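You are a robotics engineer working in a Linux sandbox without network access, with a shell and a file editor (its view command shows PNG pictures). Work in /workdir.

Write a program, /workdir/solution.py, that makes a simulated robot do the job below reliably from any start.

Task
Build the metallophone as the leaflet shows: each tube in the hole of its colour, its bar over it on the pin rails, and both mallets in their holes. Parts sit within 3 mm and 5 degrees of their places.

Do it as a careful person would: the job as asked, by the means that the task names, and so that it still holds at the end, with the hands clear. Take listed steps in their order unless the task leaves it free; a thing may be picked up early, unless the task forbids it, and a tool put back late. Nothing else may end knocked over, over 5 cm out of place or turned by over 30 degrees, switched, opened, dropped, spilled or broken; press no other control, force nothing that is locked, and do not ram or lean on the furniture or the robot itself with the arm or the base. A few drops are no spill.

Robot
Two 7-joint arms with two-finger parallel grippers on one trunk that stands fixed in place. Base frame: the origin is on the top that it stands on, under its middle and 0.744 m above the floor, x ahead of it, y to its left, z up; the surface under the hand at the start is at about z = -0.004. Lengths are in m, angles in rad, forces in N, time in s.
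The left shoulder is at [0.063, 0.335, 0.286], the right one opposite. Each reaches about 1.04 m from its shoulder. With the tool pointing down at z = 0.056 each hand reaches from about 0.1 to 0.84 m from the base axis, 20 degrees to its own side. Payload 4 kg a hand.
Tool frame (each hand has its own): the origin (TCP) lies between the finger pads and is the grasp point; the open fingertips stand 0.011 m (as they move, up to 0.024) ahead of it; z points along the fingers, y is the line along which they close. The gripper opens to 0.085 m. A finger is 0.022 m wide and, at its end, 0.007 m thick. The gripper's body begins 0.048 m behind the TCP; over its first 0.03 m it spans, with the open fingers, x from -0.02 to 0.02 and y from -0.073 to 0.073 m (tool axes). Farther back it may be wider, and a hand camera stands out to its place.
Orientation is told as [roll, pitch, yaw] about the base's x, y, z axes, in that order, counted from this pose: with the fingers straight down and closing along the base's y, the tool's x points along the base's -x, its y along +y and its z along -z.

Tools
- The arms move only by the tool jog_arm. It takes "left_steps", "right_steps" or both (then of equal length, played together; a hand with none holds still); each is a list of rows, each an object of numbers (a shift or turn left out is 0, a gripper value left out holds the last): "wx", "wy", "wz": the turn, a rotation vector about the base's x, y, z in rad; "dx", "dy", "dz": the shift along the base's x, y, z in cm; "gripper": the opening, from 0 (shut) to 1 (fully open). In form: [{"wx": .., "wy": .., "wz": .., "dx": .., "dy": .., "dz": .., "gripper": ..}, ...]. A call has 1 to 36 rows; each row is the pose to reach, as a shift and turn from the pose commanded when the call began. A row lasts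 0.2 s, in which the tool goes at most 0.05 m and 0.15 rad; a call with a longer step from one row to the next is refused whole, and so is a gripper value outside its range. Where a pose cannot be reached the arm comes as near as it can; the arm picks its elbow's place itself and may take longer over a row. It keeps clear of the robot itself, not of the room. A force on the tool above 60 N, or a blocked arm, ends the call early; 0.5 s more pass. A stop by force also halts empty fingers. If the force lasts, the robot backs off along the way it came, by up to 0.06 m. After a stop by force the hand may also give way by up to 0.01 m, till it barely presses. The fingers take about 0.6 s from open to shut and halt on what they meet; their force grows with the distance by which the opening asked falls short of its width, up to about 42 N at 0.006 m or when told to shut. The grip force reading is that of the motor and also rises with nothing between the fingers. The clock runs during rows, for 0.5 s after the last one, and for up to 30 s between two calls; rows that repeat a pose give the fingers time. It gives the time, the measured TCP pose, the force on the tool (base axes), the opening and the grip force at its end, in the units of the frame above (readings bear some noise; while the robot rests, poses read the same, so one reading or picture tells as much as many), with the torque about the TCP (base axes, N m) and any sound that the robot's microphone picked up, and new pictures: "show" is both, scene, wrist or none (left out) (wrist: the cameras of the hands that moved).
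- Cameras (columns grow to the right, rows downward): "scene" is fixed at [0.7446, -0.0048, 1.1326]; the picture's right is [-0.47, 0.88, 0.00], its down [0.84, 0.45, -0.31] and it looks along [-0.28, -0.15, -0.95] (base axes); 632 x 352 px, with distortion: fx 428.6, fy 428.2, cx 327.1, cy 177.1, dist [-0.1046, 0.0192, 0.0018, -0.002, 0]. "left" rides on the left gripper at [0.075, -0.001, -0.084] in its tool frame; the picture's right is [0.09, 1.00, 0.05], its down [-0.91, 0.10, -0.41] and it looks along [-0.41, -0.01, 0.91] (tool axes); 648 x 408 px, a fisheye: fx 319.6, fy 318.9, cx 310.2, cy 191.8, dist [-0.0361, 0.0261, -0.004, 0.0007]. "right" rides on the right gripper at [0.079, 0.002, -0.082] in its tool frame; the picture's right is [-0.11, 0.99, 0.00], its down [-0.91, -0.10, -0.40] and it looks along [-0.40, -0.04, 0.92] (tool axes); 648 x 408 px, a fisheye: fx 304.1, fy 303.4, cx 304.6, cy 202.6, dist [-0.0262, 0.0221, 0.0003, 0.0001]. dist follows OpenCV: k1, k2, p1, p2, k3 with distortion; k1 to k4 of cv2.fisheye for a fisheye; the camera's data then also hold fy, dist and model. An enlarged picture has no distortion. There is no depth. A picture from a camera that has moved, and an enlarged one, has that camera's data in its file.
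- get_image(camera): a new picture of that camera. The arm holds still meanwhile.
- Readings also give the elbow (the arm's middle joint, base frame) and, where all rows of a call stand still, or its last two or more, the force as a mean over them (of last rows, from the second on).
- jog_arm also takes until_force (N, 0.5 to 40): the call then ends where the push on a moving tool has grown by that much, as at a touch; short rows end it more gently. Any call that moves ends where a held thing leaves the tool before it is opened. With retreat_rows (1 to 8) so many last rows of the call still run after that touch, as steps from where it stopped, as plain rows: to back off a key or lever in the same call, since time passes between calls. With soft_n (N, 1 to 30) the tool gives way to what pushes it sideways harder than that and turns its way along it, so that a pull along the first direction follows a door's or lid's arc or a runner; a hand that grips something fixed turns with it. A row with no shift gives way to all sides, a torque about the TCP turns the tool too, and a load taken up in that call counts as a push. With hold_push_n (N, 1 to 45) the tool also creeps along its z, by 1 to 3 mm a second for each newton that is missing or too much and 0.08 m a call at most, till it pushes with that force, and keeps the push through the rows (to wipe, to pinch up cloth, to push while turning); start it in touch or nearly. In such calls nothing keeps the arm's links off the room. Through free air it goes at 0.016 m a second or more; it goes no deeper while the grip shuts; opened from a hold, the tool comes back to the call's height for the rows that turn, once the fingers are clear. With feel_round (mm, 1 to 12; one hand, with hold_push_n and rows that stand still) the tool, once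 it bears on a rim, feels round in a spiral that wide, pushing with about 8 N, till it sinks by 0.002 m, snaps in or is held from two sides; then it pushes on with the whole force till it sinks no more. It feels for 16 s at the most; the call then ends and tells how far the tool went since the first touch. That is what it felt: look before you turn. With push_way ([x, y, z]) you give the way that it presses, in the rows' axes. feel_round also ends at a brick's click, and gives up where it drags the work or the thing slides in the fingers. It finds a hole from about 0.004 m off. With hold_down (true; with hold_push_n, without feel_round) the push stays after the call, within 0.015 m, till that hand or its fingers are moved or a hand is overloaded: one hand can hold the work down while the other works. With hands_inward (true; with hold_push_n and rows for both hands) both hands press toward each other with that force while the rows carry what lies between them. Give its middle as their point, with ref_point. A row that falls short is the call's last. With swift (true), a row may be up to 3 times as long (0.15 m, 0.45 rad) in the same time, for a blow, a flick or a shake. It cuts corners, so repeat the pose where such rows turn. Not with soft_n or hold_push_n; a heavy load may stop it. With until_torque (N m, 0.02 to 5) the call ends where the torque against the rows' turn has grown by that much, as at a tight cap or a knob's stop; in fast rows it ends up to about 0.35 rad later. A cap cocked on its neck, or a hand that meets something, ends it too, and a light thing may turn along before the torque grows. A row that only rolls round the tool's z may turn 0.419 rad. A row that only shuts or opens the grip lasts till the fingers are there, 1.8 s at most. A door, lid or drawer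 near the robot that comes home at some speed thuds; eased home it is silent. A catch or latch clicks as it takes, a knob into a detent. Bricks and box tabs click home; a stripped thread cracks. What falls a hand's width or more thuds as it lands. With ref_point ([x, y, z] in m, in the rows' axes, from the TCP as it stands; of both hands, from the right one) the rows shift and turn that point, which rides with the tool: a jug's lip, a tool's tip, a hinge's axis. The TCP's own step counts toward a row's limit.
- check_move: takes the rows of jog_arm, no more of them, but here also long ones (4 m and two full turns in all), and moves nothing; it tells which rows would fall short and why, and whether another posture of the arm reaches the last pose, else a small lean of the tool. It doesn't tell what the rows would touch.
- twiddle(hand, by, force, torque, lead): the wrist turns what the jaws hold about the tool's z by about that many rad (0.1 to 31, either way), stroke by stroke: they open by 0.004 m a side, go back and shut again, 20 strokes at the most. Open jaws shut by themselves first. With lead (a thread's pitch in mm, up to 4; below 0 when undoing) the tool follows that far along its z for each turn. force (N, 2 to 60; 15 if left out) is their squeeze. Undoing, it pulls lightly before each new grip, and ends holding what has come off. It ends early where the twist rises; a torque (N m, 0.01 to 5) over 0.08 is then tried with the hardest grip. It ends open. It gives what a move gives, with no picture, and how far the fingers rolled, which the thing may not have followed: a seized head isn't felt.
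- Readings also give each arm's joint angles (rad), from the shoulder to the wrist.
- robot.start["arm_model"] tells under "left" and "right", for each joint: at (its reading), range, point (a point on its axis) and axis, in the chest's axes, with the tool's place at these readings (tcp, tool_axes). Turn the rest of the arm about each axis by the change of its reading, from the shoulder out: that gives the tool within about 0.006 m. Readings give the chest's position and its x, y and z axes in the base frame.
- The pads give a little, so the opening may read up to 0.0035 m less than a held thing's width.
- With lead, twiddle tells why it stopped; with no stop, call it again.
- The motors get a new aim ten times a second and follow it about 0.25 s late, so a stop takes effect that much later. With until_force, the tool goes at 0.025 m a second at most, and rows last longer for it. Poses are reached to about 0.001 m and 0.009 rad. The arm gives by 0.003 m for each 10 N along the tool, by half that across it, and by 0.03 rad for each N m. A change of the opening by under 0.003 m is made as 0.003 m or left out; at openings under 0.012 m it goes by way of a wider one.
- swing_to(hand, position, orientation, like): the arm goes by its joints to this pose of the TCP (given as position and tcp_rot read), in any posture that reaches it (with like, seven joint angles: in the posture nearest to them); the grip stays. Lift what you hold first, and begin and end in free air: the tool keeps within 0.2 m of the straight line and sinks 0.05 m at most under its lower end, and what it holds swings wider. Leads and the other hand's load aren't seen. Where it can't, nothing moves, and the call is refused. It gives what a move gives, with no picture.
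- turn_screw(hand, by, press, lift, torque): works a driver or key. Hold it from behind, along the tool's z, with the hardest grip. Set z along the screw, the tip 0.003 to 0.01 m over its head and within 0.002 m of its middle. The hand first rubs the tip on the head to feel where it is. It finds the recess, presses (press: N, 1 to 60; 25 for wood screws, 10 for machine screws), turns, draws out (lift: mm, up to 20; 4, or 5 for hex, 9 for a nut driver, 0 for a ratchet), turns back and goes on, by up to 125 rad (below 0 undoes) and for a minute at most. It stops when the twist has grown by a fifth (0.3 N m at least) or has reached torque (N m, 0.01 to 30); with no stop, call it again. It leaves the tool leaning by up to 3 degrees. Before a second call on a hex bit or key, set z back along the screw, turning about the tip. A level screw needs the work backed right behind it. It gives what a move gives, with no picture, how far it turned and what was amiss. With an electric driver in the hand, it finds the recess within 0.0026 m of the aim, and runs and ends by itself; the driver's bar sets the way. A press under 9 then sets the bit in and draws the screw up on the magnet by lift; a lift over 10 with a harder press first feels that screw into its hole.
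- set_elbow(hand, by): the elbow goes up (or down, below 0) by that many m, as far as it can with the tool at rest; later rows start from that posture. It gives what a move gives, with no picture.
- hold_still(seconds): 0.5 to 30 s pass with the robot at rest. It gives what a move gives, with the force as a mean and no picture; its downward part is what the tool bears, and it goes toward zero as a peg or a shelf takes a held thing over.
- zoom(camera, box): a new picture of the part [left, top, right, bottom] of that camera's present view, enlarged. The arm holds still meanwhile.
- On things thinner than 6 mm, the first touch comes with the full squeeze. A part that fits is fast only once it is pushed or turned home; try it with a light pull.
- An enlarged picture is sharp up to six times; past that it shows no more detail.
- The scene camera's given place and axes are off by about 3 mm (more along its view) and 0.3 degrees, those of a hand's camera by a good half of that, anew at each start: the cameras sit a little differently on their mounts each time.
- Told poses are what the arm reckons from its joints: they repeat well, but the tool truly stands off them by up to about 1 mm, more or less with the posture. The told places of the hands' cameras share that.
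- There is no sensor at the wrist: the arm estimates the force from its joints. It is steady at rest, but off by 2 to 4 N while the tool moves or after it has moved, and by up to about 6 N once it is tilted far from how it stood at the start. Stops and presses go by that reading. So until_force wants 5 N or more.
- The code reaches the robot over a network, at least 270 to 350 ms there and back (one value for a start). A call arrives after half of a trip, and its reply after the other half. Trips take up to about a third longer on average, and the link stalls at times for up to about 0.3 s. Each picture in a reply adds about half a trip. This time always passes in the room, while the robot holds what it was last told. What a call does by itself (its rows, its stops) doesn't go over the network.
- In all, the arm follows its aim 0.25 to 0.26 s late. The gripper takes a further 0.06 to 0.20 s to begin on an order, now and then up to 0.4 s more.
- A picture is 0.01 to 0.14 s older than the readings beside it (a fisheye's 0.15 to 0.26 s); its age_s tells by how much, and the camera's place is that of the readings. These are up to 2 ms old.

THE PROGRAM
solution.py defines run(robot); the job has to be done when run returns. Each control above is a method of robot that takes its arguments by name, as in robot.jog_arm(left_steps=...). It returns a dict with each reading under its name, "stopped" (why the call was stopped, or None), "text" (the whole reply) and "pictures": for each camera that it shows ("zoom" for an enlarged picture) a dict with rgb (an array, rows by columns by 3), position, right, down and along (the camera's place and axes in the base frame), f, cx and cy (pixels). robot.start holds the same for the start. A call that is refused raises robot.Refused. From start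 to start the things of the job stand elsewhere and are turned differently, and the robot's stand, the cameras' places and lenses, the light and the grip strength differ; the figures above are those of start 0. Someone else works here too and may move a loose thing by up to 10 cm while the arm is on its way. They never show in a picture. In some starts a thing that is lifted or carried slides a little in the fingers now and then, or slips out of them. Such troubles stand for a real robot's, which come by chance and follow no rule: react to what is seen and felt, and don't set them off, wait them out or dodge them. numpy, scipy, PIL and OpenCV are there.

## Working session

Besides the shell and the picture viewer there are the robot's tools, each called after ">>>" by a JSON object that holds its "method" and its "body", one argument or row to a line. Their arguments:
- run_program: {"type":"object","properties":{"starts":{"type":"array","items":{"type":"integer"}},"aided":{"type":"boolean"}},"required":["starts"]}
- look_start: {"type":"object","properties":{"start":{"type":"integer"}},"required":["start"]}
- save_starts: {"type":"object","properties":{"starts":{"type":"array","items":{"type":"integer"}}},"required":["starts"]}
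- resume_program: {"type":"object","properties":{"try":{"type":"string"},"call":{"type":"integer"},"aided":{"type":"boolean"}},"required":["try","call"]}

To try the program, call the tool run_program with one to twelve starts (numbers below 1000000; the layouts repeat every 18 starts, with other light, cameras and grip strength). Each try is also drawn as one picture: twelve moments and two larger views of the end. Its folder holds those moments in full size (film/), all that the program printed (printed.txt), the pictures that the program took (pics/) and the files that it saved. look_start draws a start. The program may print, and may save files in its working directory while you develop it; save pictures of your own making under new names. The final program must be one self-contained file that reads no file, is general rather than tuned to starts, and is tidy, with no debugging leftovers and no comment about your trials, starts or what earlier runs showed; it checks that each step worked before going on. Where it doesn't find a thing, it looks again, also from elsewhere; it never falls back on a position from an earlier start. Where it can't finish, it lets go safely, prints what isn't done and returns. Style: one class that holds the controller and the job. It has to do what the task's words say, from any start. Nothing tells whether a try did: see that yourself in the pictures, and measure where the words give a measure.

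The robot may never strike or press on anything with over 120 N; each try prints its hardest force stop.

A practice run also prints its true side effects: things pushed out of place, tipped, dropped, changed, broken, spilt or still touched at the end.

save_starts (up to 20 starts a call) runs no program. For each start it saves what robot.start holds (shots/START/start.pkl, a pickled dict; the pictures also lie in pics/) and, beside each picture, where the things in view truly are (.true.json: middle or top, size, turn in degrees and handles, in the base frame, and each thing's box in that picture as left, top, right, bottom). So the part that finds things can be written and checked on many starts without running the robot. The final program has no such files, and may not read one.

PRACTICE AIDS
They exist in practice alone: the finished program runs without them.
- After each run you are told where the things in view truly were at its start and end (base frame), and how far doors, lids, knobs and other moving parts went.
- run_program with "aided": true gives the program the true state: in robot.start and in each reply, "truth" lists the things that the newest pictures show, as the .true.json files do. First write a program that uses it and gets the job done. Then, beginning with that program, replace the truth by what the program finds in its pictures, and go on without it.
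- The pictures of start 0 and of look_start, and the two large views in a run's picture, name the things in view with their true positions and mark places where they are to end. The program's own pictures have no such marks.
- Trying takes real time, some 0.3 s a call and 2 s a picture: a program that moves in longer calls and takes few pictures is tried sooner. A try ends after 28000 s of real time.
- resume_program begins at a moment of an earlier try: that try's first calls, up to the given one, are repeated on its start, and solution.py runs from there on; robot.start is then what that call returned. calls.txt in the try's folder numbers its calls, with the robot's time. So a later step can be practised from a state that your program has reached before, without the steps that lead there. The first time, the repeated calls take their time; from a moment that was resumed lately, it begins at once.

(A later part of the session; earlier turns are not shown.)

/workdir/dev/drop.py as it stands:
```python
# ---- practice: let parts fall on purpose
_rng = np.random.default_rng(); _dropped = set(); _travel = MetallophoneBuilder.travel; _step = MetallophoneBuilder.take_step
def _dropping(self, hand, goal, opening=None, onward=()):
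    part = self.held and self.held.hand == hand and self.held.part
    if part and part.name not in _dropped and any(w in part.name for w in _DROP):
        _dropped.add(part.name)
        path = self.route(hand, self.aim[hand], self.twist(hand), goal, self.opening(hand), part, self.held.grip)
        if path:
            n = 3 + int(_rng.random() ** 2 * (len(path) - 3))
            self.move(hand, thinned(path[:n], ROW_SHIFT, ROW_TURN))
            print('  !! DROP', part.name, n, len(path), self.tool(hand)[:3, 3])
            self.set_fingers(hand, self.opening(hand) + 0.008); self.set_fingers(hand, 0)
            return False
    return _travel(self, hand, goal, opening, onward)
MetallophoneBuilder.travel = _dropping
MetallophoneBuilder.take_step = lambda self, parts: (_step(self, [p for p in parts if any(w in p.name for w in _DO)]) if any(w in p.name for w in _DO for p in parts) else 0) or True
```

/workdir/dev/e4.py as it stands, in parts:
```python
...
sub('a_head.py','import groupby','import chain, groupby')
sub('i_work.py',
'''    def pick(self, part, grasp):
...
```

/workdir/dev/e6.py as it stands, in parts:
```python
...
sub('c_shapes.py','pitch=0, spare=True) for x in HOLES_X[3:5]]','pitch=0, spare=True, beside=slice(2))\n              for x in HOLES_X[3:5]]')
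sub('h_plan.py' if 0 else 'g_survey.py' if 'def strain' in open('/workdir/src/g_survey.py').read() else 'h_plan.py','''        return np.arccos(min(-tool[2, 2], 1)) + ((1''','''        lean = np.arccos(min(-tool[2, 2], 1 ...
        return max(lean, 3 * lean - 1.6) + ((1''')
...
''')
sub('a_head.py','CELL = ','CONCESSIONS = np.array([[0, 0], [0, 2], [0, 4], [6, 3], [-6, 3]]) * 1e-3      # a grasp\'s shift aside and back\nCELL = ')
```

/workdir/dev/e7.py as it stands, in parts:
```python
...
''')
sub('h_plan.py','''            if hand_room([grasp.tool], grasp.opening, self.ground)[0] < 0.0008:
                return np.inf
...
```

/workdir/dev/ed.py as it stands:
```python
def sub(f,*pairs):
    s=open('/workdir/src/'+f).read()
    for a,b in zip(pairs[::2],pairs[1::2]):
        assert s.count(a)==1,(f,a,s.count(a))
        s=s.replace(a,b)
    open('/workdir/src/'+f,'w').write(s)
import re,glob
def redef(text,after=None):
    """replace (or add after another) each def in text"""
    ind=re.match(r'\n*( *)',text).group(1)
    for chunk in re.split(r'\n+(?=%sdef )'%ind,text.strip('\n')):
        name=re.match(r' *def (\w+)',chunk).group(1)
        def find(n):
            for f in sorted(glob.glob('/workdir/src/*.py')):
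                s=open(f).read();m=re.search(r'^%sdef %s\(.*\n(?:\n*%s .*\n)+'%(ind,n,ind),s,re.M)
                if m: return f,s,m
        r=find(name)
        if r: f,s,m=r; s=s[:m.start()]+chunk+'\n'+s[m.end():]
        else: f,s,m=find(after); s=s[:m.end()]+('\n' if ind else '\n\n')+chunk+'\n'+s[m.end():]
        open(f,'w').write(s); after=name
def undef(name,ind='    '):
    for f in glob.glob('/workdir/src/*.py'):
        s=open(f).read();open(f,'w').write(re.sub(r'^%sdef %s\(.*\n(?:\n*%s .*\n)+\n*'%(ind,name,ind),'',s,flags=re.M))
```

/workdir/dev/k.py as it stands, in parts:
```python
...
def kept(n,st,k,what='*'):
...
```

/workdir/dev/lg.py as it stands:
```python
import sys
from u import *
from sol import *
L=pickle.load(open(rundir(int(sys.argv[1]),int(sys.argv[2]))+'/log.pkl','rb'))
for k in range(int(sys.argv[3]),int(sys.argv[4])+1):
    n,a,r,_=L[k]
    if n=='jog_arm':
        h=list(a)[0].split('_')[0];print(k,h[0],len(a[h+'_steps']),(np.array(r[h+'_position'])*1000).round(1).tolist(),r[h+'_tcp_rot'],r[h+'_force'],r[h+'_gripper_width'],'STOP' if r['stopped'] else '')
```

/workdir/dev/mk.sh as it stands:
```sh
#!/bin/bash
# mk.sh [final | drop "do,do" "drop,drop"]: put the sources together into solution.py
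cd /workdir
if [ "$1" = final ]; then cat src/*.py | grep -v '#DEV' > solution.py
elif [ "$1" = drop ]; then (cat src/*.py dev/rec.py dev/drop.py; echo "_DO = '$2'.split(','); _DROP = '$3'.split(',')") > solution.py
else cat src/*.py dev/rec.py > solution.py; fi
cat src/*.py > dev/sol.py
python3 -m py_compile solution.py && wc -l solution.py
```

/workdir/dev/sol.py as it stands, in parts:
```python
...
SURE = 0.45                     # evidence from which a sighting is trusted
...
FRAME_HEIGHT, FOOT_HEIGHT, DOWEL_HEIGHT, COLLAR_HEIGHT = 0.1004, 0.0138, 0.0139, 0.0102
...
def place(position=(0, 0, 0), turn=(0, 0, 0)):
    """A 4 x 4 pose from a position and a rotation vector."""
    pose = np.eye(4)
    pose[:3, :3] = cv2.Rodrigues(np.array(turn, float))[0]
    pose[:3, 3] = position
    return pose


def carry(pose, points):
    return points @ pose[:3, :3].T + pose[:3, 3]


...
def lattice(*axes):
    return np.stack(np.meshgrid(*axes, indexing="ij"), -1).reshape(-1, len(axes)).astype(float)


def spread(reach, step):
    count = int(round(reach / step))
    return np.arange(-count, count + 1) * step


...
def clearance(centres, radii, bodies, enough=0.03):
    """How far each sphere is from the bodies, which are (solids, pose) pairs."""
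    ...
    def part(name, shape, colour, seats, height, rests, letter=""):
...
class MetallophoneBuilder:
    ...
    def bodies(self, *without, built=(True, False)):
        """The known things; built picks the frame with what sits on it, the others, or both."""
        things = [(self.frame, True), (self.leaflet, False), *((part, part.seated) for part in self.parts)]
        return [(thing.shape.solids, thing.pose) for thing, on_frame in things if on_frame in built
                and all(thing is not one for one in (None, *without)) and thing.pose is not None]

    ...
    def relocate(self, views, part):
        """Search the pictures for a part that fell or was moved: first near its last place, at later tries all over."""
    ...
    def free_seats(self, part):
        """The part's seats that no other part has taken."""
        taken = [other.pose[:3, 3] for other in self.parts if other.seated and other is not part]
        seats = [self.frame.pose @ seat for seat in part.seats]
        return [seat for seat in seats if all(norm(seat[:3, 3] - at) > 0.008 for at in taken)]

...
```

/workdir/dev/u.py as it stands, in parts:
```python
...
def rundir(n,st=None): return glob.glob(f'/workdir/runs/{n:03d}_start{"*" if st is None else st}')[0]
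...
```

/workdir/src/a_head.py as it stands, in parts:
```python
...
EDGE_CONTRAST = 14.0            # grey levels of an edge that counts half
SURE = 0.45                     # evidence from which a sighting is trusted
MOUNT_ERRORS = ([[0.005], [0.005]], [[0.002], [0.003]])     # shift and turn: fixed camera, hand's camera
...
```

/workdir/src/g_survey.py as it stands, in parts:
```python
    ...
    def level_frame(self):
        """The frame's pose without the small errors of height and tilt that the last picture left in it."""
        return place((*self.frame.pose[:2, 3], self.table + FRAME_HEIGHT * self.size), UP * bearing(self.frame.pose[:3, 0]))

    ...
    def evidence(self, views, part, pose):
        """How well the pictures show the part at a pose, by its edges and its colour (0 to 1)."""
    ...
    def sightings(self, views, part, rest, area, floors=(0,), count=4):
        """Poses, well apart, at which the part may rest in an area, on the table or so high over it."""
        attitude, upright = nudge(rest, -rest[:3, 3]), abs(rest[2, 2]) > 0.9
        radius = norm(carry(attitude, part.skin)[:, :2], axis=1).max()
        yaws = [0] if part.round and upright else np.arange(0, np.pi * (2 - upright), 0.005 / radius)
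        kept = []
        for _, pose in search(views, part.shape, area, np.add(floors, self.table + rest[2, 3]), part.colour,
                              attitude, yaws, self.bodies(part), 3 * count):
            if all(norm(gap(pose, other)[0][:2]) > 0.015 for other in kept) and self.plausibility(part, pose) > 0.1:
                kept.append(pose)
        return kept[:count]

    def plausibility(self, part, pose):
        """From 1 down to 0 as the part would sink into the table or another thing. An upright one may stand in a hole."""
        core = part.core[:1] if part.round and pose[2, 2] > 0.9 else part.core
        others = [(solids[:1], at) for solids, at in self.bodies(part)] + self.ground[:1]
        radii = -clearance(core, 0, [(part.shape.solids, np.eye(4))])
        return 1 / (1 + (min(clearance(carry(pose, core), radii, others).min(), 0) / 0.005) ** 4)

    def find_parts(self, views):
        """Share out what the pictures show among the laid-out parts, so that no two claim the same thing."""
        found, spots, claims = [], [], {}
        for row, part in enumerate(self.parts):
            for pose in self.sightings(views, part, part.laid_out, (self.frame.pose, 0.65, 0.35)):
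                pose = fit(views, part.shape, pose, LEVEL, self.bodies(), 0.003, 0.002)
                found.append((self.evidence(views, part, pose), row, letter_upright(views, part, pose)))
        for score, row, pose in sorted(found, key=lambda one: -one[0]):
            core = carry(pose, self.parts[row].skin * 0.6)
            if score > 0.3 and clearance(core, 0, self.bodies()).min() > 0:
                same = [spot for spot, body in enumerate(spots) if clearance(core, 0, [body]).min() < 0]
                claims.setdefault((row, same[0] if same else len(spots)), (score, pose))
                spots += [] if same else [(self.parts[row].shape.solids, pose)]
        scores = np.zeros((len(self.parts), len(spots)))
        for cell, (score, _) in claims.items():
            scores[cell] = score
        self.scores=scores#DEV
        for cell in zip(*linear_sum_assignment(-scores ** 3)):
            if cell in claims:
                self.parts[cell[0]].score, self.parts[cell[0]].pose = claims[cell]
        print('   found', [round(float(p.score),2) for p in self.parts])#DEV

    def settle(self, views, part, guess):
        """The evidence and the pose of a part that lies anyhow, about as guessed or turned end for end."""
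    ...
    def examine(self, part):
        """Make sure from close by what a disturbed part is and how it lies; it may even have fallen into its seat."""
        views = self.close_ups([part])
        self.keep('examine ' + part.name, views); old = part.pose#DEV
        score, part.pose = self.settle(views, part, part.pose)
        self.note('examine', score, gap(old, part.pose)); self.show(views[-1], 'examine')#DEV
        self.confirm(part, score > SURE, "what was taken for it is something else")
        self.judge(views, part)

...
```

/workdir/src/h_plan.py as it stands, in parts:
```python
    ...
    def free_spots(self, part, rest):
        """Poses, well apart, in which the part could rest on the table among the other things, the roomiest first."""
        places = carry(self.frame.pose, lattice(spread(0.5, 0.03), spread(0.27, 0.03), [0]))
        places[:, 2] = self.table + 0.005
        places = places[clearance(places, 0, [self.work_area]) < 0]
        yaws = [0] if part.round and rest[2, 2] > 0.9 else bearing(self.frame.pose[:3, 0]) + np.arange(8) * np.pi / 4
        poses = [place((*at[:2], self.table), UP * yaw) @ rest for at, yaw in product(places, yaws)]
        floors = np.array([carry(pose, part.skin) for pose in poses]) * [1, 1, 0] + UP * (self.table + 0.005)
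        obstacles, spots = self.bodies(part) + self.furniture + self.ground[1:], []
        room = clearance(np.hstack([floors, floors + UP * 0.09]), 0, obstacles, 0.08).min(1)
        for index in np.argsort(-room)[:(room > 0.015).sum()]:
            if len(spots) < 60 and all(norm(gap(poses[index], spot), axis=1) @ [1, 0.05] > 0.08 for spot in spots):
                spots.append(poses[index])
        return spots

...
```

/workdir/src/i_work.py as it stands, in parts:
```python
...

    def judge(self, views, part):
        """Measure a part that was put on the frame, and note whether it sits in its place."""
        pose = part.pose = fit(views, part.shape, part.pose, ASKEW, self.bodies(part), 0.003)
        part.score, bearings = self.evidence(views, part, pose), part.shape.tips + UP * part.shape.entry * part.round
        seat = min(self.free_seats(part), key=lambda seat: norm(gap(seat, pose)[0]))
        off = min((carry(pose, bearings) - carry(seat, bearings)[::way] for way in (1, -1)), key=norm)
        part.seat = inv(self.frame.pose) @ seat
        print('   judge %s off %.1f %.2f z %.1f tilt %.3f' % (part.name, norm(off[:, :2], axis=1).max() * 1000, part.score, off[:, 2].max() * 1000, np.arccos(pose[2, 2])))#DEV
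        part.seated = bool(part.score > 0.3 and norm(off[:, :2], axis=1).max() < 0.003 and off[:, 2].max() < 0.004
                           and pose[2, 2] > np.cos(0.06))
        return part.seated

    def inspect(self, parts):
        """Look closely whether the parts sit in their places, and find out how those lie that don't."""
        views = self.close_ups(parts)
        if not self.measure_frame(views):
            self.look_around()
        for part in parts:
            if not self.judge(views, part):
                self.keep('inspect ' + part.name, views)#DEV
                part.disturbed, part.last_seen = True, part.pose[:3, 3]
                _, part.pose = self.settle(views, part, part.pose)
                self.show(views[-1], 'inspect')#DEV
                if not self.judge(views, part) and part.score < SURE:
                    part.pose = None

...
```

```bash
cd /workdir/dev; cat > t54.py <<'E'
from k import *
from multiprocessing import Pool
def one(a):
    b,V=kept(*a[:3],'around');p=b.P[a[3]];p.pose=None;p.doubted=[];t=time.time();o=io.StringIO()
    with contextlib.redirect_stdout(o): b.relocate(V,p)
    L=o.getvalue().split('\n');print(a,b.call,'%.0fs'%(time.time()-t),len(L),'\n'+'\n'.join(sorted(L[:-2])[::-1][:3]+L[-2:-1]),flush=True)
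if __name__=='__main__': Pool(2).map(one,eval(sys.argv[1]),1)
E
OMP_NUM_THREADS=1 timeout 570 python3 t54.py "[(19,54,213,'yellow tube'),(19,54,450,'teal tube'),(19,54,795,'pink tube'),(19,55,372,'yellow tube'),(19,55,620,'teal tube'),(19,55,900,'pink tube')]"
```

```text
(19, 54, 213, 'yellow tube') 258 21s 9 
   maybe 0.63 [0.5, 0.65] 0 [ 0.468 -0.395  0.01 ] 0.08
   maybe 0.44 [0.75, 0.86] 0 [ 0.457 -0.177  0.096] 0.96
   maybe 0.35 [0.43, 0.24] 0 [ 0.813 -0.305  0.001] -0.32
   found yellow tube 0.63 (array([ 0.4678, -0.3954,  0.0102]), array([0.1823, 0.98  , 0.08  ]))
(19, 54, 450, 'teal tube') 504 60s 21 
   maybe 0.40 [0.38, 0.45] 0 [ 0.406 -0.124  0.11 ] 0.93
   maybe 0.28 [0.26, 0.33] 0 [ 0.407 -0.127  0.104] -0.93
   maybe 0.27 [0.18, 0.61] 0 [0.222 0.149 0.051] 0.92
   found teal tube 0.4 (array([ 0.4061, -0.1236,  0.1101]), array([-0.1402,  0.3519,  0.9255]))
(19, 54, 795, 'pink tube') 840 56s 20 
   maybe 0.58 [0.4, 0.56] 0 [ 0.568 -0.461  0.011] 0.13
   maybe 0.57 [0.38, 0.57] 0 [ 0.568 -0.461  0.01 ] 0.13
   maybe 0.53 [0.73, 0.89] 0 [ 0.328 -0.047  0.096] 0.99
   found pink tube 0.58 (array([ 0.5684, -0.4609,  0.0106]), array([0.0642, 0.9892, 0.1319]))
(19, 55, 372, 'yellow tube') 418 63s 21 
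   maybe 0.60 [0.2, 0.73] 0 [0.076 0.142 0.012] 0.07
   maybe 0.59 [0.2, 0.71] 0 [0.076 0.142 0.012] 0.07
   maybe 0.58 [0.74, 0.78] 0 [ 0.488 -0.204  0.1  ] 0.98
   found yellow tube 0.6 (array([0.0762, 0.1417, 0.0125]), array([0.1041, 0.9922, 0.069 ]))
(19, 55, 620, 'teal tube') 670 52s 18 
   maybe 0.53 [0.38, 0.38] 0 [ 0.539 -0.42   0.011] 0.06
   maybe 0.52 [0.58, 0.42] 0 [ 0.538 -0.42   0.014] 0.07
   maybe 0.52 [0.37, 0.28] 0 [ 0.539 -0.42   0.012] 0.06
   found teal tube 0.53 (array([ 0.5389, -0.4203,  0.0115]), array([-0.2657,  0.962 ,  0.0624]))
(19, 55, 900, 'pink tube') 947 58s 21 
   maybe 0.51 [0.4, 0.82] 0 [ 0.648 -0.401  0.022] 0.98
   maybe 0.51 [0.4, 0.82] 0 [ 0.648 -0.4    0.023] 0.98
   maybe 0.51 [0.4, 0.81] 0 [ 0.648 -0.4    0.023] 0.98
   found pink tube 0.51 (array([ 0.648 , -0.4003,  0.023 ]), array([ 0.1321, -0.1417,  0.981 ]))
```

```bash
cd /workdir/dev; cat > e8.py <<'E'
from ed import *
redef('''
    def plausibility(self, part, pose):
        """From 1 down to 0 as the part would sink into the table or another thing. An upright one may stand in a hole."""
        core, radii = carry(pose, part.core), -clearance(part.core, 0, [(part.shape.solids, np.eye(4))])
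        frame, *others = [(solids[:1], at) for solids, at in self.bodies(part)] + self.ground[:1]
        above = slice(1 if part.round and pose[2, 2] > 0.3 else None)
        depth = min(*clearance(core, radii, others), *clearance(core[above], radii[above], [frame]), 0)
        return 1 / (1 + (depth / 0.004) ** 6)

    def relocate(self, views, part):
        """Search the pictures for a part that fell or was moved: first near its last place, at later tries all over."""
        frame, near = self.level_frame(), part.last_seen is not None and part.searches < 3
        table = (place((*part.last_seen[:2], 0)), 0.35, 0.35) if near else (frame, 0.8, 0.5)
        levels = ((table, [0]), ((frame, 0.2, 0.1), FRAME_HEIGHT * self.size + np.arange(0, 0.04, 0.008)),
                  (table, [0.006, 0.012, 0.018, 0.025]))
        rounds = [(part.laid_out, table)] * (part.kind in ("bar", "mallet"))
        rounds += [(rest, *level) for level in levels for rest in part.rests]
        best = (0.3, part.pose)
        for guesses in chain((self.sightings(views, part, *where) for where in rounds), [self.free_seats(part)]):
            for guess in guesses:
                score, pose = self.settle(views, part, guess)
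                doubts = sum(norm(pose[:3, 3] - spot) < 0.008 for spot in part.doubted)
                print('   maybe %.2f' % score, [float(x) for x in self.dbg], doubts, pose[:3, 3].round(3), pose[2, 2].round(2))#DEV
                best = max(best, (score * 0.8 ** doubts, pose), key=first_item)
            if best[0] > SURE + 0.15:
                break
        part.score, part.pose = best
        print('   found', part.name, round(part.score, 2), None if part.pose is None else (part.pose[:3, 3], part.pose[2, :3]))#DEV
''')
sub('g_survey.py','> 0.015 for other in kept) and self.plausibility(part, pose) > 0.1','> 0.015 for other in kept) and self.plausibility(part, pose) > 0.02')
sub('i_work.py','and off[:, 2].max() < 0.004','and abs(off[:, 2]).max() < 0.004')
E
python3 e8.py; ./mk.sh; cat > t55.py <<'E'
from k import *
# does judge take an empty seat for a seated tube?
for st,names in ((54,['yellow','teal','pink']),(55,['red','yellow','teal'])):
    for f in sorted(glob.glob(rundir(19,st)+'/keep_*_examine.pkl')):
        b,V=kept(19,st,int(f.split('keep_')[1][:4]),'examine');p=b.P[b.label[8:]]
        if norm(p.pose[:3,3]-b.free_seats(p)[0][:3,3])<.03:
            p.pose=b.free_seats(p)[0];print(b.call,b.judge(V,p),round(b.plausibility(p,p.pose),2))
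E
python3 t55.py; OMP_NUM_THREADS=1 timeout 500 python3 t54.py "[(19,54,795,'pink tube'),(19,55,372,'yellow tube'),(19,55,620,'teal tube'),(19,55,900,'pink tube')]"
```

```text
1873 solution.py
   judge yellow tube off 0.2 0.41 z -3.9 tilt 0.004
267 True 0.52
   judge teal tube off 0.4 0.42 z -3.6 tilt 0.007
513 True 0.66
   judge pink tube off 0.4 0.39 z -3.4 tilt 0.003
1004 True 0.71
   judge red tube off 0.4 0.36 z -1.9 tilt 0.005
233 True 0.99
   judge red tube off 0.5 0.38 z -1.9 tilt 0.001
287 True 0.99
   judge yellow tube off 0.0 0.39 z -1.2 tilt 0.002
592 True 1.0
   judge pink tube off 2.6 0.43 z 0.1 tilt 0.003
957 True 1.0
   judge red tube off 0.3 0.46 z -2.6 tilt 0.004
1024 True 0.93
(19, 54, 795, 'pink tube') 840 98s 37 
   maybe 0.58 [0.4, 0.56] 0 [ 0.568 -0.461  0.011] 0.13
   maybe 0.57 [0.38, 0.57] 0 [ 0.568 -0.461  0.01 ] 0.13
   maybe 0.48 [0.45, 0.56] 0 [ 0.572 -0.468 -0.   ] -0.61
   found pink tube 0.58 (array([ 0.5684, -0.4609,  0.0106]), array([0.0642, 0.9892, 0.1319]))
(19, 55, 372, 'yellow tube') 418 107s 38 
   maybe 0.60 [0.2, 0.73] 0 [0.076 0.142 0.012] 0.07
   maybe 0.59 [0.2, 0.71] 0 [0.076 0.142 0.012] 0.07
   maybe 0.46 [0.74, 0.78] 0 [ 0.488 -0.204  0.1  ] 0.98
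   found yellow tube 0.6 (array([0.0762, 0.1417, 0.0125]), array([0.1041, 0.9922, 0.069 ]))
(19, 55, 900, 'pink tube') 947 39s 18 
   maybe 0.65 [0.59, 0.81] 0 [ 0.352 -0.052  0.115] 0.41
   maybe 0.47 [0.38, 0.72] 0 [ 0.353 -0.054  0.115] 0.95
   maybe 0.30 [0.28, 0.35] 0 [ 0.395 -0.362  0.002] -0.73
   found pink tube 0.65 (array([ 0.3523, -0.0524,  0.1153]), array([-0.9074,  0.067 ,  0.4149]))
(19, 55, 620, 'teal tube') 670 64s 26 
   maybe 0.65 [0.37, 0.22] 0 [ 0.441 -0.149  0.104] 0.89
   maybe 0.53 [0.38, 0.38] 0 [ 0.539 -0.42   0.011] 0.06
   maybe 0.52 [0.58, 0.42] 0 [ 0.538 -0.42   0.014] 0.07
   found teal tube 0.65 (array([ 0.4406, -0.1494,  0.1037]), array([0.2433, 0.3861, 0.8898]))
```

```bash
cd /workdir/dev; cat > e9.py <<'E'
from ed import *
redef('''
    def plausibility(self, part, pose):
        """From 1 down to 0 as the part would sink into the table or another thing, save into the frame's holes."""
        core = np.vstack([part.core, part.shape.solids[0].points])
        core, radii = carry(pose, core), -clearance(core, 0, [(part.shape.solids, np.eye(4))])
        frame, *others = [(solids[:1], at) for solids, at in self.bodies(part)] + self.ground[:1]
        holes = carry(self.frame.pose, np.mean(self.frame.shape.marks, 1))
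        outside = norm(core[:, None, :2] - holes[:, :2], axis=2).min(1) > 0.013 * self.size
        depth = min(*clearance(core, radii, others), *clearance(core, radii, [frame])[outside], 0)
        return 1 / (1 + (depth / 0.004) ** 6)
''')
E
python3 e9.py; ./mk.sh; for k in tube rail bar mallet; do echo $k $(cat ../runs/018_start48/printed.txt ../runs/019*/printed.txt | grep "judge.* $k" | awk '{print $6}' | sort -n | head -12); done;  OMP_NUM_THREADS=1 timeout 500 python3 t54.py "[(19,55,620,'teal tube'),(19,55,900,'pink tube')]"
```

```text
1875 solution.py
tube 0.60 0.61 0.61 0.62 0.62 0.64 0.64 0.65 0.65 0.65 0.65 0.66
rail 0.77 0.78 0.78 0.78
bar 0.70 0.70 0.75 0.79 0.79 0.80 0.80 0.81 0.81 0.82 0.84 0.84
mallet 0.75 0.82 0.84 0.86
(19, 55, 900, 'pink tube') 947 40s 18 
   maybe 0.65 [0.59, 0.81] 0 [ 0.352 -0.052  0.115] 0.41
   maybe 0.29 [0.29, 0.3] 0 [0.044 0.013 0.01 ] -0.88
   maybe 0.26 [0.21, 0.4] 0 [ 0.085 -0.289  0.036] 0.91
   found pink tube 0.65 (array([ 0.3523, -0.0524,  0.1153]), array([-0.9074,  0.067 ,  0.4149]))
(19, 55, 620, 'teal tube') 670 90s 33 
   maybe 0.52 [0.58, 0.42] 0 [ 0.538 -0.42   0.014] 0.07
   maybe 0.52 [0.38, 0.38] 0 [ 0.539 -0.42   0.011] 0.06
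   maybe 0.52 [0.37, 0.28] 0 [ 0.539 -0.42   0.012] 0.06
   found teal tube 0.52 (array([ 0.5389, -0.4203,  0.0115]), array([-0.2657,  0.962 ,  0.0624]))
```

```bash
cd /workdir/dev; cat > e10.py <<'E'
from ed import *
sub('i_work.py','def judge(self, views, part):','def judge(self, views, part, least=CLEAR):',
'"""Measure a part that was put on the frame, and note whether it sits in its place."""','"""Measure a part on the frame, and note whether it sits in its place with at least so much evidence."""',
'bool(part.score > 0.3 and','bool(part.score > least and',
'if not self.judge(views, part) and part.score < SURE','if not self.judge(views, part, FAINT) and part.score < SURE')
sub('g_survey.py','        self.judge(views, part)','        self.judge(views, part, SURE)','best = (0.3, part.pose)','best = (FAINT, part.pose)','best[0] > SURE + 0.15','best[0] > CLEAR',
'if score > 0.3 and clearance','if score > FAINT and clearance')
sub('a_head.py','SURE = 0.45                     # evidence from which a sighting is trusted','FAINT, SURE, CLEAR = 0.3, 0.45, 0.56        # evidence from which a sighting counts, is trusted, needs no second look')
E
python3 e10.py; ./mk.sh drop "orange tube,green tube,blue tube,purple tube" tube
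```

```text
1892 solution.py
```

>>> {"method": "run_program", "body": {
  "starts": [59,63]
}}

```text
start 59: the program ran to its end; ended at 1502 s after 647 calls; force stops 0; side effects: none; picture: runs/020_start59/film.png
truly, at the start (base frame, m): red resonator tube middle [0.581, -0.419, 0.034], turned 122.0 degrees; red tone bar middle [0.24, 0.15, 0.009], turned 26.0 degrees; orange resonator tube middle [0.509, -0.39, 0.03], turned 112.0 degrees; orange tone bar middle [0.732, -0.3, 0.009], turned 22.0 degrees; yellow resonator tube middle [0.128, -0.032, 0.026], turned 124.0 degrees; yellow tone bar middle [0.401, 0.204, 0.009], turned 27.0 degrees; green resonator tube middle [0.222, -0.122, 0.024], turned 150.0 degrees; green tone bar middle [0.688, -0.333, 0.009], turned -150.0 degrees; teal resonator tube middle [0.087, 0.069, 0.021], turned 175.0 degrees; teal tone bar middle [0.291, 0.17, 0.009], turned 30.0 degrees; blue resonator tube middle [0.705, -0.514, 0.018], turned 143.0 degrees; blue tone bar middle [0.634, -0.357, 0.009], turned -154.0 degrees; purple resonator tube middle [0.64, -0.474, 0.015], turned 111.0 degrees; purple tone bar middle [0.348, 0.189, 0.009], turned -144.0 degrees; pink resonator tube middle [0.171, -0.076, 0.014], turned 150.0 degrees; pink tone bar middle [0.787, -0.263, 0.009], turned 46.0 degrees
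truly, at the end (base frame, m): red resonator tube middle [0.562, -0.352, 0.008], turned 63.0 degrees; red tone bar middle [0.24, 0.15, 0.009], turned 26.0 degrees; orange resonator tube middle [0.509, -0.22, 0.066], turned 55.0 degrees; orange tone bar middle [0.732, -0.3, 0.009], turned 22.0 degrees; yellow resonator tube middle [0.128, -0.032, 0.026], turned 124.0 degrees; yellow tone bar middle [0.401, 0.204, 0.009], turned 27.0 degrees; green resonator tube middle [0.463, -0.164, 0.072], turned 147.0 degrees; green tone bar middle [0.688, -0.333, 0.009], turned -150.0 degrees; teal resonator tube middle [0.087, 0.069, 0.021], turned 175.0 degrees; teal tone bar middle [0.291, 0.17, 0.009], turned 30.0 degrees; blue resonator tube middle [0.417, -0.108, 0.078], turned -173.0 degrees; blue tone bar middle [0.636, -0.357, 0.009], turned -153.0 degrees; purple resonator tube middle [0.394, -0.08, 0.081], turned -26.0 degrees; purple tone bar middle [0.348, 0.189, 0.009], turned -144.0 degrees; pink resonator tube middle [0.171, -0.076, 0.014], turned 150.0 degrees; pink tone bar middle [0.787, -0.263, 0.009], turned 46.0 degrees

start 63: the program ran to its end; ended at 1571 s after 688 calls; force stops 0; side effects: none; picture: runs/020_start63/film.png
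truly, at the start (base frame, m): red resonator tube middle [0.116, -0.051, 0.041], turned 109.0 degrees; red tone bar middle [0.328, 0.151, 0.013], turned -147.0 degrees; orange resonator tube middle [0.105, 0.085, 0.036], turned 100.0 degrees; orange tone bar middle [0.649, -0.469, 0.013], turned 21.0 degrees; yellow resonator tube middle [0.529, -0.661, 0.032], turned 88.0 degrees; yellow tone bar middle [0.189, 0.059, 0.013], turned 34.0 degrees; green resonator tube middle [0.06, -0.062, 0.03], turned 125.0 degrees; green tone bar middle [0.708, -0.458, 0.013], turned 23.0 degrees; teal resonator tube middle [0.469, -0.603, 0.027], turned 106.0 degrees; teal tone bar middle [0.277, 0.115, 0.013], turned -139.0 degrees; blue resonator tube middle [0.395, -0.553, 0.024], turned 84.0 degrees; blue tone bar middle [0.237, 0.086, 0.013], turned -145.0 degrees; purple resonator tube middle [0.253, -0.039, 0.021], turned 107.0 degrees; purple tone bar middle [0.595, -0.491, 0.013], turned 17.0 degrees; pink resonator tube middle [0.468, -0.501, 0.02], turned 125.0 degrees; pink tone bar middle [0.539, -0.5, 0.013], turned -153.0 degrees
truly, at the end (base frame, m): red resonator tube middle [0.116, -0.051, 0.041], turned 109.0 degrees; red tone bar middle [0.328, 0.151, 0.013], turned -147.0 degrees; orange resonator tube middle [0.425, -0.319, 0.075], turned -149.0 degrees; orange tone bar middle [0.649, -0.469, 0.013], turned 21.0 degrees; yellow resonator tube middle [0.529, -0.661, 0.032], turned 88.0 degrees; yellow tone bar middle [0.189, 0.059, 0.013], turned 34.0 degrees; green resonator tube middle [0.386, -0.253, 0.081], turned -16.0 degrees; green tone bar middle [0.708, -0.458, 0.013], turned 23.0 degrees; teal resonator tube middle [0.469, -0.603, 0.027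], turned 106.0 degrees; teal tone bar middle [0.277, 0.115, 0.013], turned -139.0 degrees; blue resonator tube middle [0.348, -0.187, 0.087], turned -124.0 degrees; blue tone bar middle [0.237, 0.086, 0.013], turned -145.0 degrees; purple resonator tube middle [0.328, -0.154, 0.09], turned 70.0 degrees; purple tone bar middle [0.595, -0.491, 0.013], turned 17.0 degrees; pink resonator tube middle [0.468, -0.501, 0.02], turned 125.0 degrees; pink tone bar middle [0.539, -0.5, 0.013], turned -153.0 degrees
```

```bash
cd /workdir; for s in 59 63; do echo == $s; grep -vE '^   (miss|sink|entered|frame|held|closed|maybe|judge|!! follow)|^(left|right|scene) \[|mishap at|^calib|^frame|^leaflet|thud' runs/020_start$s/printed.txt | cut -c1-130 | head -70; done
```

```text
== 59
   found [0.7, 0.7, 0.67, 0.69, 0.74, 0.7, 0.65, 0.64, 0.49, 0.54, 0.69, 0.63, 0.72, 0.57, 0.72, 0.63, 0.67, 0.66, 0.67, 0.74]
orange tube right 110.3 67 (0, 0.029, -1.0)
   pick 0.57 [-0.4, 1.0, 0.5] [-1, 1, 7]
  !! DROP orange tube 7 24 [ 0.5082 -0.39    0.2178]
orange tube: it slipped out of the fingers
   found orange tube 0.6 (array([ 0.5799, -0.3842,  0.0077]), array([-0.2027,  0.9777,  0.0549]))
   examine 0.58 [-1.0, -0.7, 0.8] [35, 12, 5]
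orange tube right 278.8 138 (10, 0.024, -0.97)
   pick 0.70 [0.3, 1.8, -0.3] [8, 9, -1]
   examine 0.68 [2.3, 1.5, -0.4] [51, -39, 7]
orange tube right 363.2 161 (11, 0.029, -0.7)
   pick 0.56 [-0.5, 0.2, -0.8] [-8, -2, 3]
  !! stopped 169 stopped in row 2 (right hand): the held thing left the tool; the commanded pose is now the measured one
orange tube: it slipped out of the fingers
   found orange tube 0.65 (array([0.54  , 0.0741, 0.0081]), array([-0.2051,  0.977 ,  0.059 ]))
   examine 0.62 [-1.0, 0.4, -1.2] [-19, 41, -1]
orange tube right 536.8 231 (11, 0.029, -0.7)
   pick 0.67 [-1.8, -0.7, -0.1] [-8, 4, 1]
   examine 0.56 [0.5, -2.1, 0.7] [-4, 4, 10]
orange tube right 621.3 256 (0, 0.029, -1.0)
   pick 0.63 [0.9, 1.1, 0.3] [2, 2, -2]
green tube left 664.6 283 (0, 0.029, -1.0)
   pick 0.86 [0.9, -0.1, 0.3] [0, 0, -13]
  !! DROP green tube 26 36 [ 0.399  -0.1639  0.2695]
green tube: it slipped out of the fingers
   found green tube 0.67 (array([ 0.3695, -0.1004,  0.1055]), array([-0.0043,  0.9989,  0.0475]))
   examine 0.78 [0.7, -0.4, 1.7] [64, -112, -12]
green tube right 822.5 359 (11, 0.029, -0.7)
   pick 0.61 [-0.4, 2.0, -0.2] [-3, -4, 5]
   examine 0.60 [0.6, -2.8, 0.5] [-7, 5, 44]
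green tube right 900.4 380 (0, 0.029, -1.0)
   pick 0.70 [1.1, 1.5, -0.0] [4, 0, -4]
blue tube right 937.0 401 (0, 0.029, -1.0)
   pick 0.79 [0.7, 2.1, 0.7] [0, 1, 13]
  !! DROP blue tube 47 52 [ 0.4455 -0.1213  0.1968]
blue tube: it slipped out of the fingers
   found blue tube 0.71 (array([ 0.4453, -0.1216,  0.1345]), array([-0.0097, -0.0025,  0.9999]))
   examine 0.68 [-0.3, -0.2, 0.7] [-1, 7, -1]
blue tube left 1083.6 473 (0, 0.029, -1.0)
   pick 0.71 [0.6, 1.4, -0.1] [7, 2, 1]
purple tube right 1130.3 497 (0, 0.029, -1.0)
   pick 0.77 [0.1, 0.6, 0.2] [0, 1, 13]
  !! DROP purple tube 13 51 [ 0.6311 -0.4099  0.1921]
purple tube: it slipped out of the fingers
   moved? red tube 0.08 [-0.2, -2.5, -1.6] [91, 26, 63]
   found red tube 0.56 (array([ 0.529 , -0.3374,  0.0058]), array([0.2098, 0.9767, 0.0443]))
   found purple tube 0.55 (array([ 0.5842, -0.4745, -0.0036]), array([-0.0028,  0.0022, -1.    ]))
   examine 0.55 [-0.2, -0.7, 1.7] [-28, -4, 1]
purple tube right 1275.5 569 (16, 0.029, -0.83)
   pick 0.51 [0.8, 1.8, -0.8] [1, -4, -2]
   examine 0.75 [3.0, 1.4, -0.6] [96, -111, -21]
purple tube right 1361.4 593 (11, 0.029, -0.7)
   pick 0.42 [0.5, 1.2, 2.6] [-1, -5, -3]
   examine 0.74 [1.1, -2.6, 0.3] [-5, 0, 141]
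purple tube right 1443.9 617 (0, 0.029, -1.0)
   pick 0.77 [-0.7, 1.8, -0.1] [-4, -1, 2]
The metallophone is built.
real 1990 cpu 976 calls 648
                                                                                                                                  
== 63
   found [0.67, 0.72, 0.69, 0.57, 0.72, 0.78, 0.79, 0.7, 0.59, 0.55, 0.59, 0.73, 0.77, 0.66, 0.76, 0.76, 0.7, 0.75, 0.62, 0.69]
orange tube right 107.8 66 (0, 0.031, -1.0)
   pick 0.70 [-1.2, -0.1, 0.6] [0, 0, 17]
  !! DROP orange tube 3 63 [0.104  0.0839 0.1457]
orange tube: it slipped out of the fingers
   found orange tube 0.63 (array([0.1243, 0.0278, 0.012 ]), array([-0.0716,  0.9953,  0.0651]))
   examine 0.62 [1.2, -0.6, -0.2] [26, -22, -4]
orange tube right 282.6 138 (9, 0.031, -0.89)
   pick 0.61 [-0.7, 0.3, 1.7] [-3, 2, 1]
  !! stopped 148 stopped in row 5 (right hand): the held thing left the tool; the commanded pose is now the measured one
orange tube: it slipped out of the fingers
   found orange tube 0.52 (array([0.059 , 0.1249, 0.0103]), array([0.1915, 0.9812, 0.0251]))
   examine 0.68 [0.9, -0.3, 1.5] [27, 14, -4]
orange tube right 460.7 210 (15, 0.031, -0.97)
   pick 0.63 [-1.0, 0.2, 2.8] [5, -14, 1]
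   examine 0.66 [1.0, -1.1, 0.5] [119, 82, 16]
orange tube right 545.1 232 (9, 0.031, -0.8)
   pick 0.64 [-0.6, 0.7, 0.2] [-2, -11, -2]
   examine 0.66 [0.4, -0.1, 0.2] [-2, -1, 67]
orange tube right 622.5 253 (0, 0.031, -1.0)
   pick 0.67 [-0.6, -0.1, 0.2] [1, 1, 2]
green tube left 657.5 275 (0, 0.031, -0.92)
   pick 0.68 [-1.1, 0.2, -0.3] [-1, 0, 2]
  !! DROP green tube 35 51 [ 0.2754 -0.2211  0.3127]
green tube: it slipped out of the fingers
   found green tube 0.52 (array([ 0.199 , -0.2494,  0.0024]), array([-0.0189,  0.0081, -0.9998]))
   examine 0.50 [0.4, 0.2, 0.4] [2, -21, 56]
green tube right 822.0 354 (14, 0.031, -0.7)
   pick 0.52 [0.4, -0.3, -0.1] [-5, 0, 3]
   examine 0.51 [-0.7, -2.5, -1.2] [-23, 20, -28]
green tube right 905.0 377 (10, 0.031, -0.8)
   pick 0.52 [-0.5, 0.6, 1.7] [6, 2, 2]
   examine 0.71 [0.9, 0.3, -0.3] [-2, -1, 19]
green tube right 990.6 402 (0, 0.031, -1.0)
   pick 0.71 [-0.3, 0.9, 0.4] [-1, -1, -1]
blue tube right 1029.8 425 (0, 0.031, -1.0)
   pick 0.86 [-0.0, 1.5, 0.7] [-1, -1, -5]
  !! DROP blue tube 29 51 [ 0.4491 -0.3485  0.2094]
blue tube: it slipped out of the fingers
   found blue tube 0.7 (array([ 0.4204, -0.3691,  0.1211]), array([0.0563, 0.9283, 0.3676]))
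   examine 0.74 [-0.1, 0.1, -0.4] [10, -6, 0]
blue tube right 1168.3 496 (10, 0.031, -0.8)
   pick 0.77 [0.3, 0.2, 1.1] [-5, 2, -1]
   examine 0.85 [-0.1, -1.9, 0.1] [-3, -1, -38]
blue tube right 1240.7 516 (0, 0.031, -1.0)
   pick 0.80 [-0.5, 0.1, 0.5] [0, 2, 5]
purple tube left 1271.5 535 (0, 0.031, -1.0)
   pick 0.03 [-2.6, -0.5, -0.0] [0, 0, -2]
purple tube: it is no longer where it was seen
   found purple tube 0.76 (array([0.3247, 0.0094, 0.0372]), array([0.0041, 0.0091, 1.    ]))
   examine 0.88 [0.4, -0.1, -0.8] [-7, 2, -134]
purple tube right 1399.2 603 (0, 0.031, -1.0)
   pick 0.77 [-1.4, 0.5, 1.2] [-4, 1, -4]
  !! DROP purple tube 27 28 [ 0.3288 -0.1546  0.1932]
purple tube: it slipped out of the fingers
   found purple tube 0.78 (array([ 0.3285, -0.1544,  0.1068]), array([-0.0007,  0.0217,  0.9998]))
   examine 0.82 [-0.1, 0.2, -0.3] [56, -4, 295]
The metallophone is built.
real 2023 cpu 969 calls 689
                                                                                                                                  
```

```bash
cd /workdir/dev; python3 lg.py 20 59 164 170; python3 lg.py 20 63 142 149; grep -h closed ../runs/020*/printed.txt | awk '{printf "%s ", $2}'; python3 ov.py 20 59 163,595 2 500; cp ../v/s.png ../v/s1.png; python3 ov.py 20 63 140,379 2 500; python3 -c "
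import cv2,numpy as np
cv2.imwrite('/workdir/v/s.png',np.vstack([cv2.imread('/workdir/v/s1.png'),cv2.imread('/workdir/v/s.png')]))"
```

```text
165 r 29 [546.6, 69.9, 61.3] [0.002, -0.796, 2.267] [0.1, -0.5, 0.9] 0.0393 
167 r 2 [546.0, 70.1, 19.5] [0.002, -0.796, 2.265] [-0.9, -0.2, 1.2] 0.0393 
168 r 1 [546.2, 70.0, 20.2] [0.002, -0.796, 2.267] [-0.7, -0.1, 1.4] 0.0283 
169 r 2 [546.5, 70.0, 44.9] [-0.004, -0.8, 2.273] [0.4, 1.5, 0.1] 0.0 STOP
144 r 2 [129.3, 25.6, 29.9] [0.285, -0.38, 1.78] [-1.8, -2.4, -0.4] 0.0407 
145 r 1 [129.4, 25.8, 30.4] [0.285, -0.38, 1.78] [-2.3, -2.3, 0.5] 0.031 
146 r 2 [130.3, 26.4, 50.4] [0.285, -0.38, 1.78] [-0.9, -0.7, 0.3] 0.031 
148 r 31 [161.3, 44.0, 171.3] [0.276, -0.326, 1.752] [-1.4, -2.3, 0.0] 0.0 STOP
-0.26 -0.06 -1.16 -0.26 -0.66 -0.26 -1.16 -0.26 -0.26 -1.16 -0.26 -0.66 -0.26 -0.26 -0.08 -0.08 -0.08 -0.08 -0.88 -0.08 -0.08 -0.08 -0.88 -0.08 0.22 -0.08 -0.08 
```

View /workdir/v/s.png

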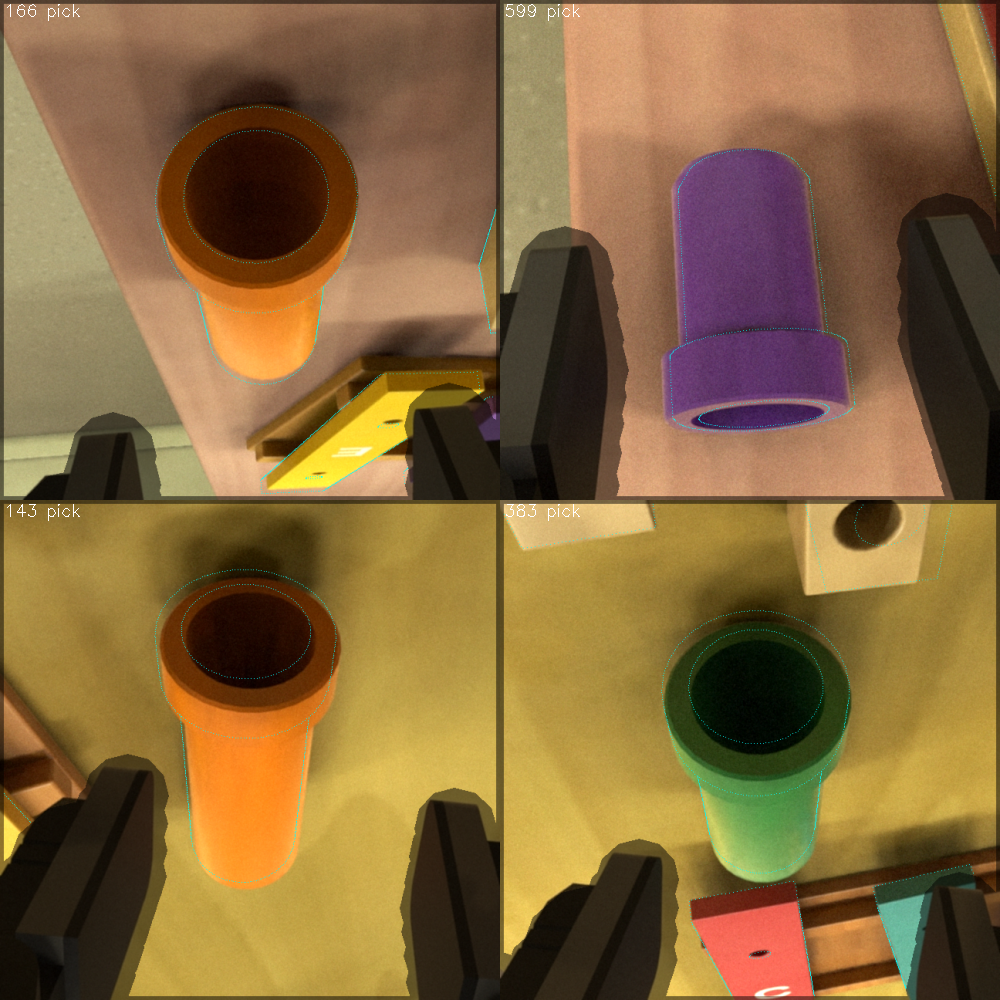

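```bash
cd /workdir/dev; cat > e11.py <<'E'
from ed import *
sub('h_plan.py','''        places = carry(self.frame.pose, lattice(spread(0.5, 0.03), spread(0.27, 0.03), [0]))
''','''        front = -0.13 if part.kind == "tube" else -0.27
        places = carry(self.frame.pose, lattice(spread(0.5, 0.03), np.arange(front, 0.28, 0.03), [0]))
''','''among the other things, the roomiest first."""''','''among the other things, the roomiest first.

        Tubes roll, so they are kept far from the table's front edge.
        """''')
E
python3 e11.py; ./mk.sh drop "rail,red bar,yellow bar,teal bar,blue bar,pink bar" bar
```

```text
1896 solution.py
```

>>> {"method": "run_program", "body": {
  "starts": [60,64]
}}

```text
start 60: the program ran to its end; ended at 1645 s after 892 calls; force stops 0; side effects: none; picture: runs/021_start60/film.png
truly, at the start (base frame, m): red resonator tube middle [0.59, -0.448, 0.03], turned 176.0 degrees; red tone bar middle [0.221, 0.108, 0.006], turned -139.0 degrees; orange resonator tube middle [0.698, -0.488, 0.026], turned 138.0 degrees; orange tone bar middle [0.336, 0.216, 0.006], turned -144.0 degrees; yellow resonator tube middle [0.085, 0.03, 0.022], turned -180.0 degrees; yellow tone bar middle [0.719, -0.338, 0.006], turned -164.0 degrees; green resonator tube middle [0.485, -0.383, 0.02], turned 135.0 degrees; green tone bar middle [0.815, -0.29, 0.006], turned 25.0 degrees; teal resonator tube middle [0.121, -0.058, 0.017], turned 132.0 degrees; teal tone bar middle [0.302, 0.181, 0.006], turned -141.0 degrees; blue resonator tube middle [0.073, 0.147, 0.014], turned 154.0 degrees; blue tone bar middle [0.767, -0.314, 0.006], turned -158.0 degrees; purple resonator tube middle [0.643, -0.262, 0.011], turned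 150.0 degrees; purple tone bar middle [0.262, 0.142, 0.006], turned 32.0 degrees; pink resonator tube middle [0.215, -0.016, 0.01], turned 139.0 degrees; pink tone bar middle [0.672, -0.368, 0.006], turned -167.0 degrees
truly, at the end (base frame, m): red resonator tube middle [0.59, -0.448, 0.03], turned 176.0 degrees; red tone bar middle [0.542, -0.22, 0.109], turned 139.0 degrees; orange resonator tube middle [0.698, -0.488, 0.026], turned 138.0 degrees; orange tone bar middle [0.336, 0.216, 0.006], turned -144.0 degrees; yellow resonator tube middle [0.085, 0.03, 0.022], turned -180.0 degrees; yellow tone bar middle [0.488, -0.173, 0.109], turned 140.0 degrees; green resonator tube middle [0.485, -0.383, 0.02], turned 135.0 degrees; green tone bar middle [0.815, -0.289, 0.006], turned 23.0 degrees; teal resonator tube middle [0.121, -0.058, 0.017], turned 132.0 degrees; teal tone bar middle [0.433, -0.126, 0.109], turned 139.0 degrees; blue resonator tube middle [0.073, 0.147, 0.014], turned 154.0 degrees; blue tone bar middle [0.577, -0.129, 0.057], turned -176.0 degrees; purple resonator tube middle [0.643, -0.262, 0.011], turned 150.0 degrees; purple tone bar middle [0.262, 0.142, 0.006], turned 32.0 degrees; pink resonator tube middle [0.215, -0.016, 0.01], turned 139.0 degrees; pink tone bar middle [0.351, -0.056, 0.109], turned -41.0 degrees

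start 64: the program ran to its end; ended at 1574 s after 803 calls; force stops 0; side effects: wg bar7 on the floor; wg bar7 was dropped, not set down; wg bar2 was dropped, not set down; wg bar0 was dropped, not set down; picture: runs/021_start64/film.png
truly, at the start (base frame, m): red resonator tube middle [0.14, -0.135, 0.039], turned 149.0 degrees; red tone bar middle [0.303, 0.262, 0.014], turned 57.0 degrees; orange resonator tube middle [0.448, -0.41, 0.035], turned 104.0 degrees; orange tone bar middle [0.76, -0.318, 0.014], turned 41.0 degrees; yellow resonator tube middle [0.595, -0.373, 0.031], turned 134.0 degrees; yellow tone bar middle [0.167, 0.136, 0.014], turned -124.0 degrees; green resonator tube middle [0.561, -0.422, 0.029], turned 143.0 degrees; green tone bar middle [0.72, -0.363, 0.014], turned 47.0 degrees; teal resonator tube middle [0.632, -0.266, 0.026], turned 163.0 degrees; teal tone bar middle [0.253, 0.219, 0.014], turned -139.0 degrees; blue resonator tube middle [0.078, 0.087, 0.023], turned 112.0 degrees; blue tone bar middle [0.807, -0.281, 0.014], turned 34.0 degrees; purple resonator tube middle [0.087, -0.03, 0.02], turned 146.0 degrees; purple tone bar middle [0.212, 0.18, 0.014], turned 48.0 degrees; pink resonator tube middle [0.197, 0.027, 0.019], turned 116.0 degrees; pink tone bar middle [0.856, -0.238, 0.014], turned -152.0 degrees
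truly, at the end (base frame, m): red resonator tube middle [0.14, -0.135, 0.039], turned 149.0 degrees; red tone bar middle [0.529, -0.204, 0.119], turned 136.0 degrees; orange resonator tube middle [0.448, -0.41, 0.035], turned 104.0 degrees; orange tone bar middle [0.76, -0.319, 0.014], turned 41.0 degrees; yellow resonator tube middle [0.595, -0.373, 0.031], turned 134.0 degrees; yellow tone bar middle [0.476, -0.154, 0.119], turned 137.0 degrees; green resonator tube middle [0.561, -0.422, 0.029], turned 143.0 degrees; green tone bar middle [0.72, -0.363, 0.014], turned 47.0 degrees; teal resonator tube middle [0.632, -0.266, 0.026], turned 163.0 degrees; teal tone bar middle [0.423, -0.104, 0.119], turned 137.0 degrees; blue resonator tube middle [0.078, 0.087, 0.023], turned 112.0 degrees; blue tone bar middle [0.396, -0.08, 0.119], turned 136.0 degrees; purple resonator tube middle [0.087, -0.03, 0.02], turned 146.0 degrees; purple tone bar middle [0.212, 0.18, 0.014], turned 48.0 degrees; pink resonator tube middle [0.197, 0.027, 0.019], turned 116.0 degrees; pink tone bar middle [0.507, 0.256, -0.738], turned 68.0 degrees
```

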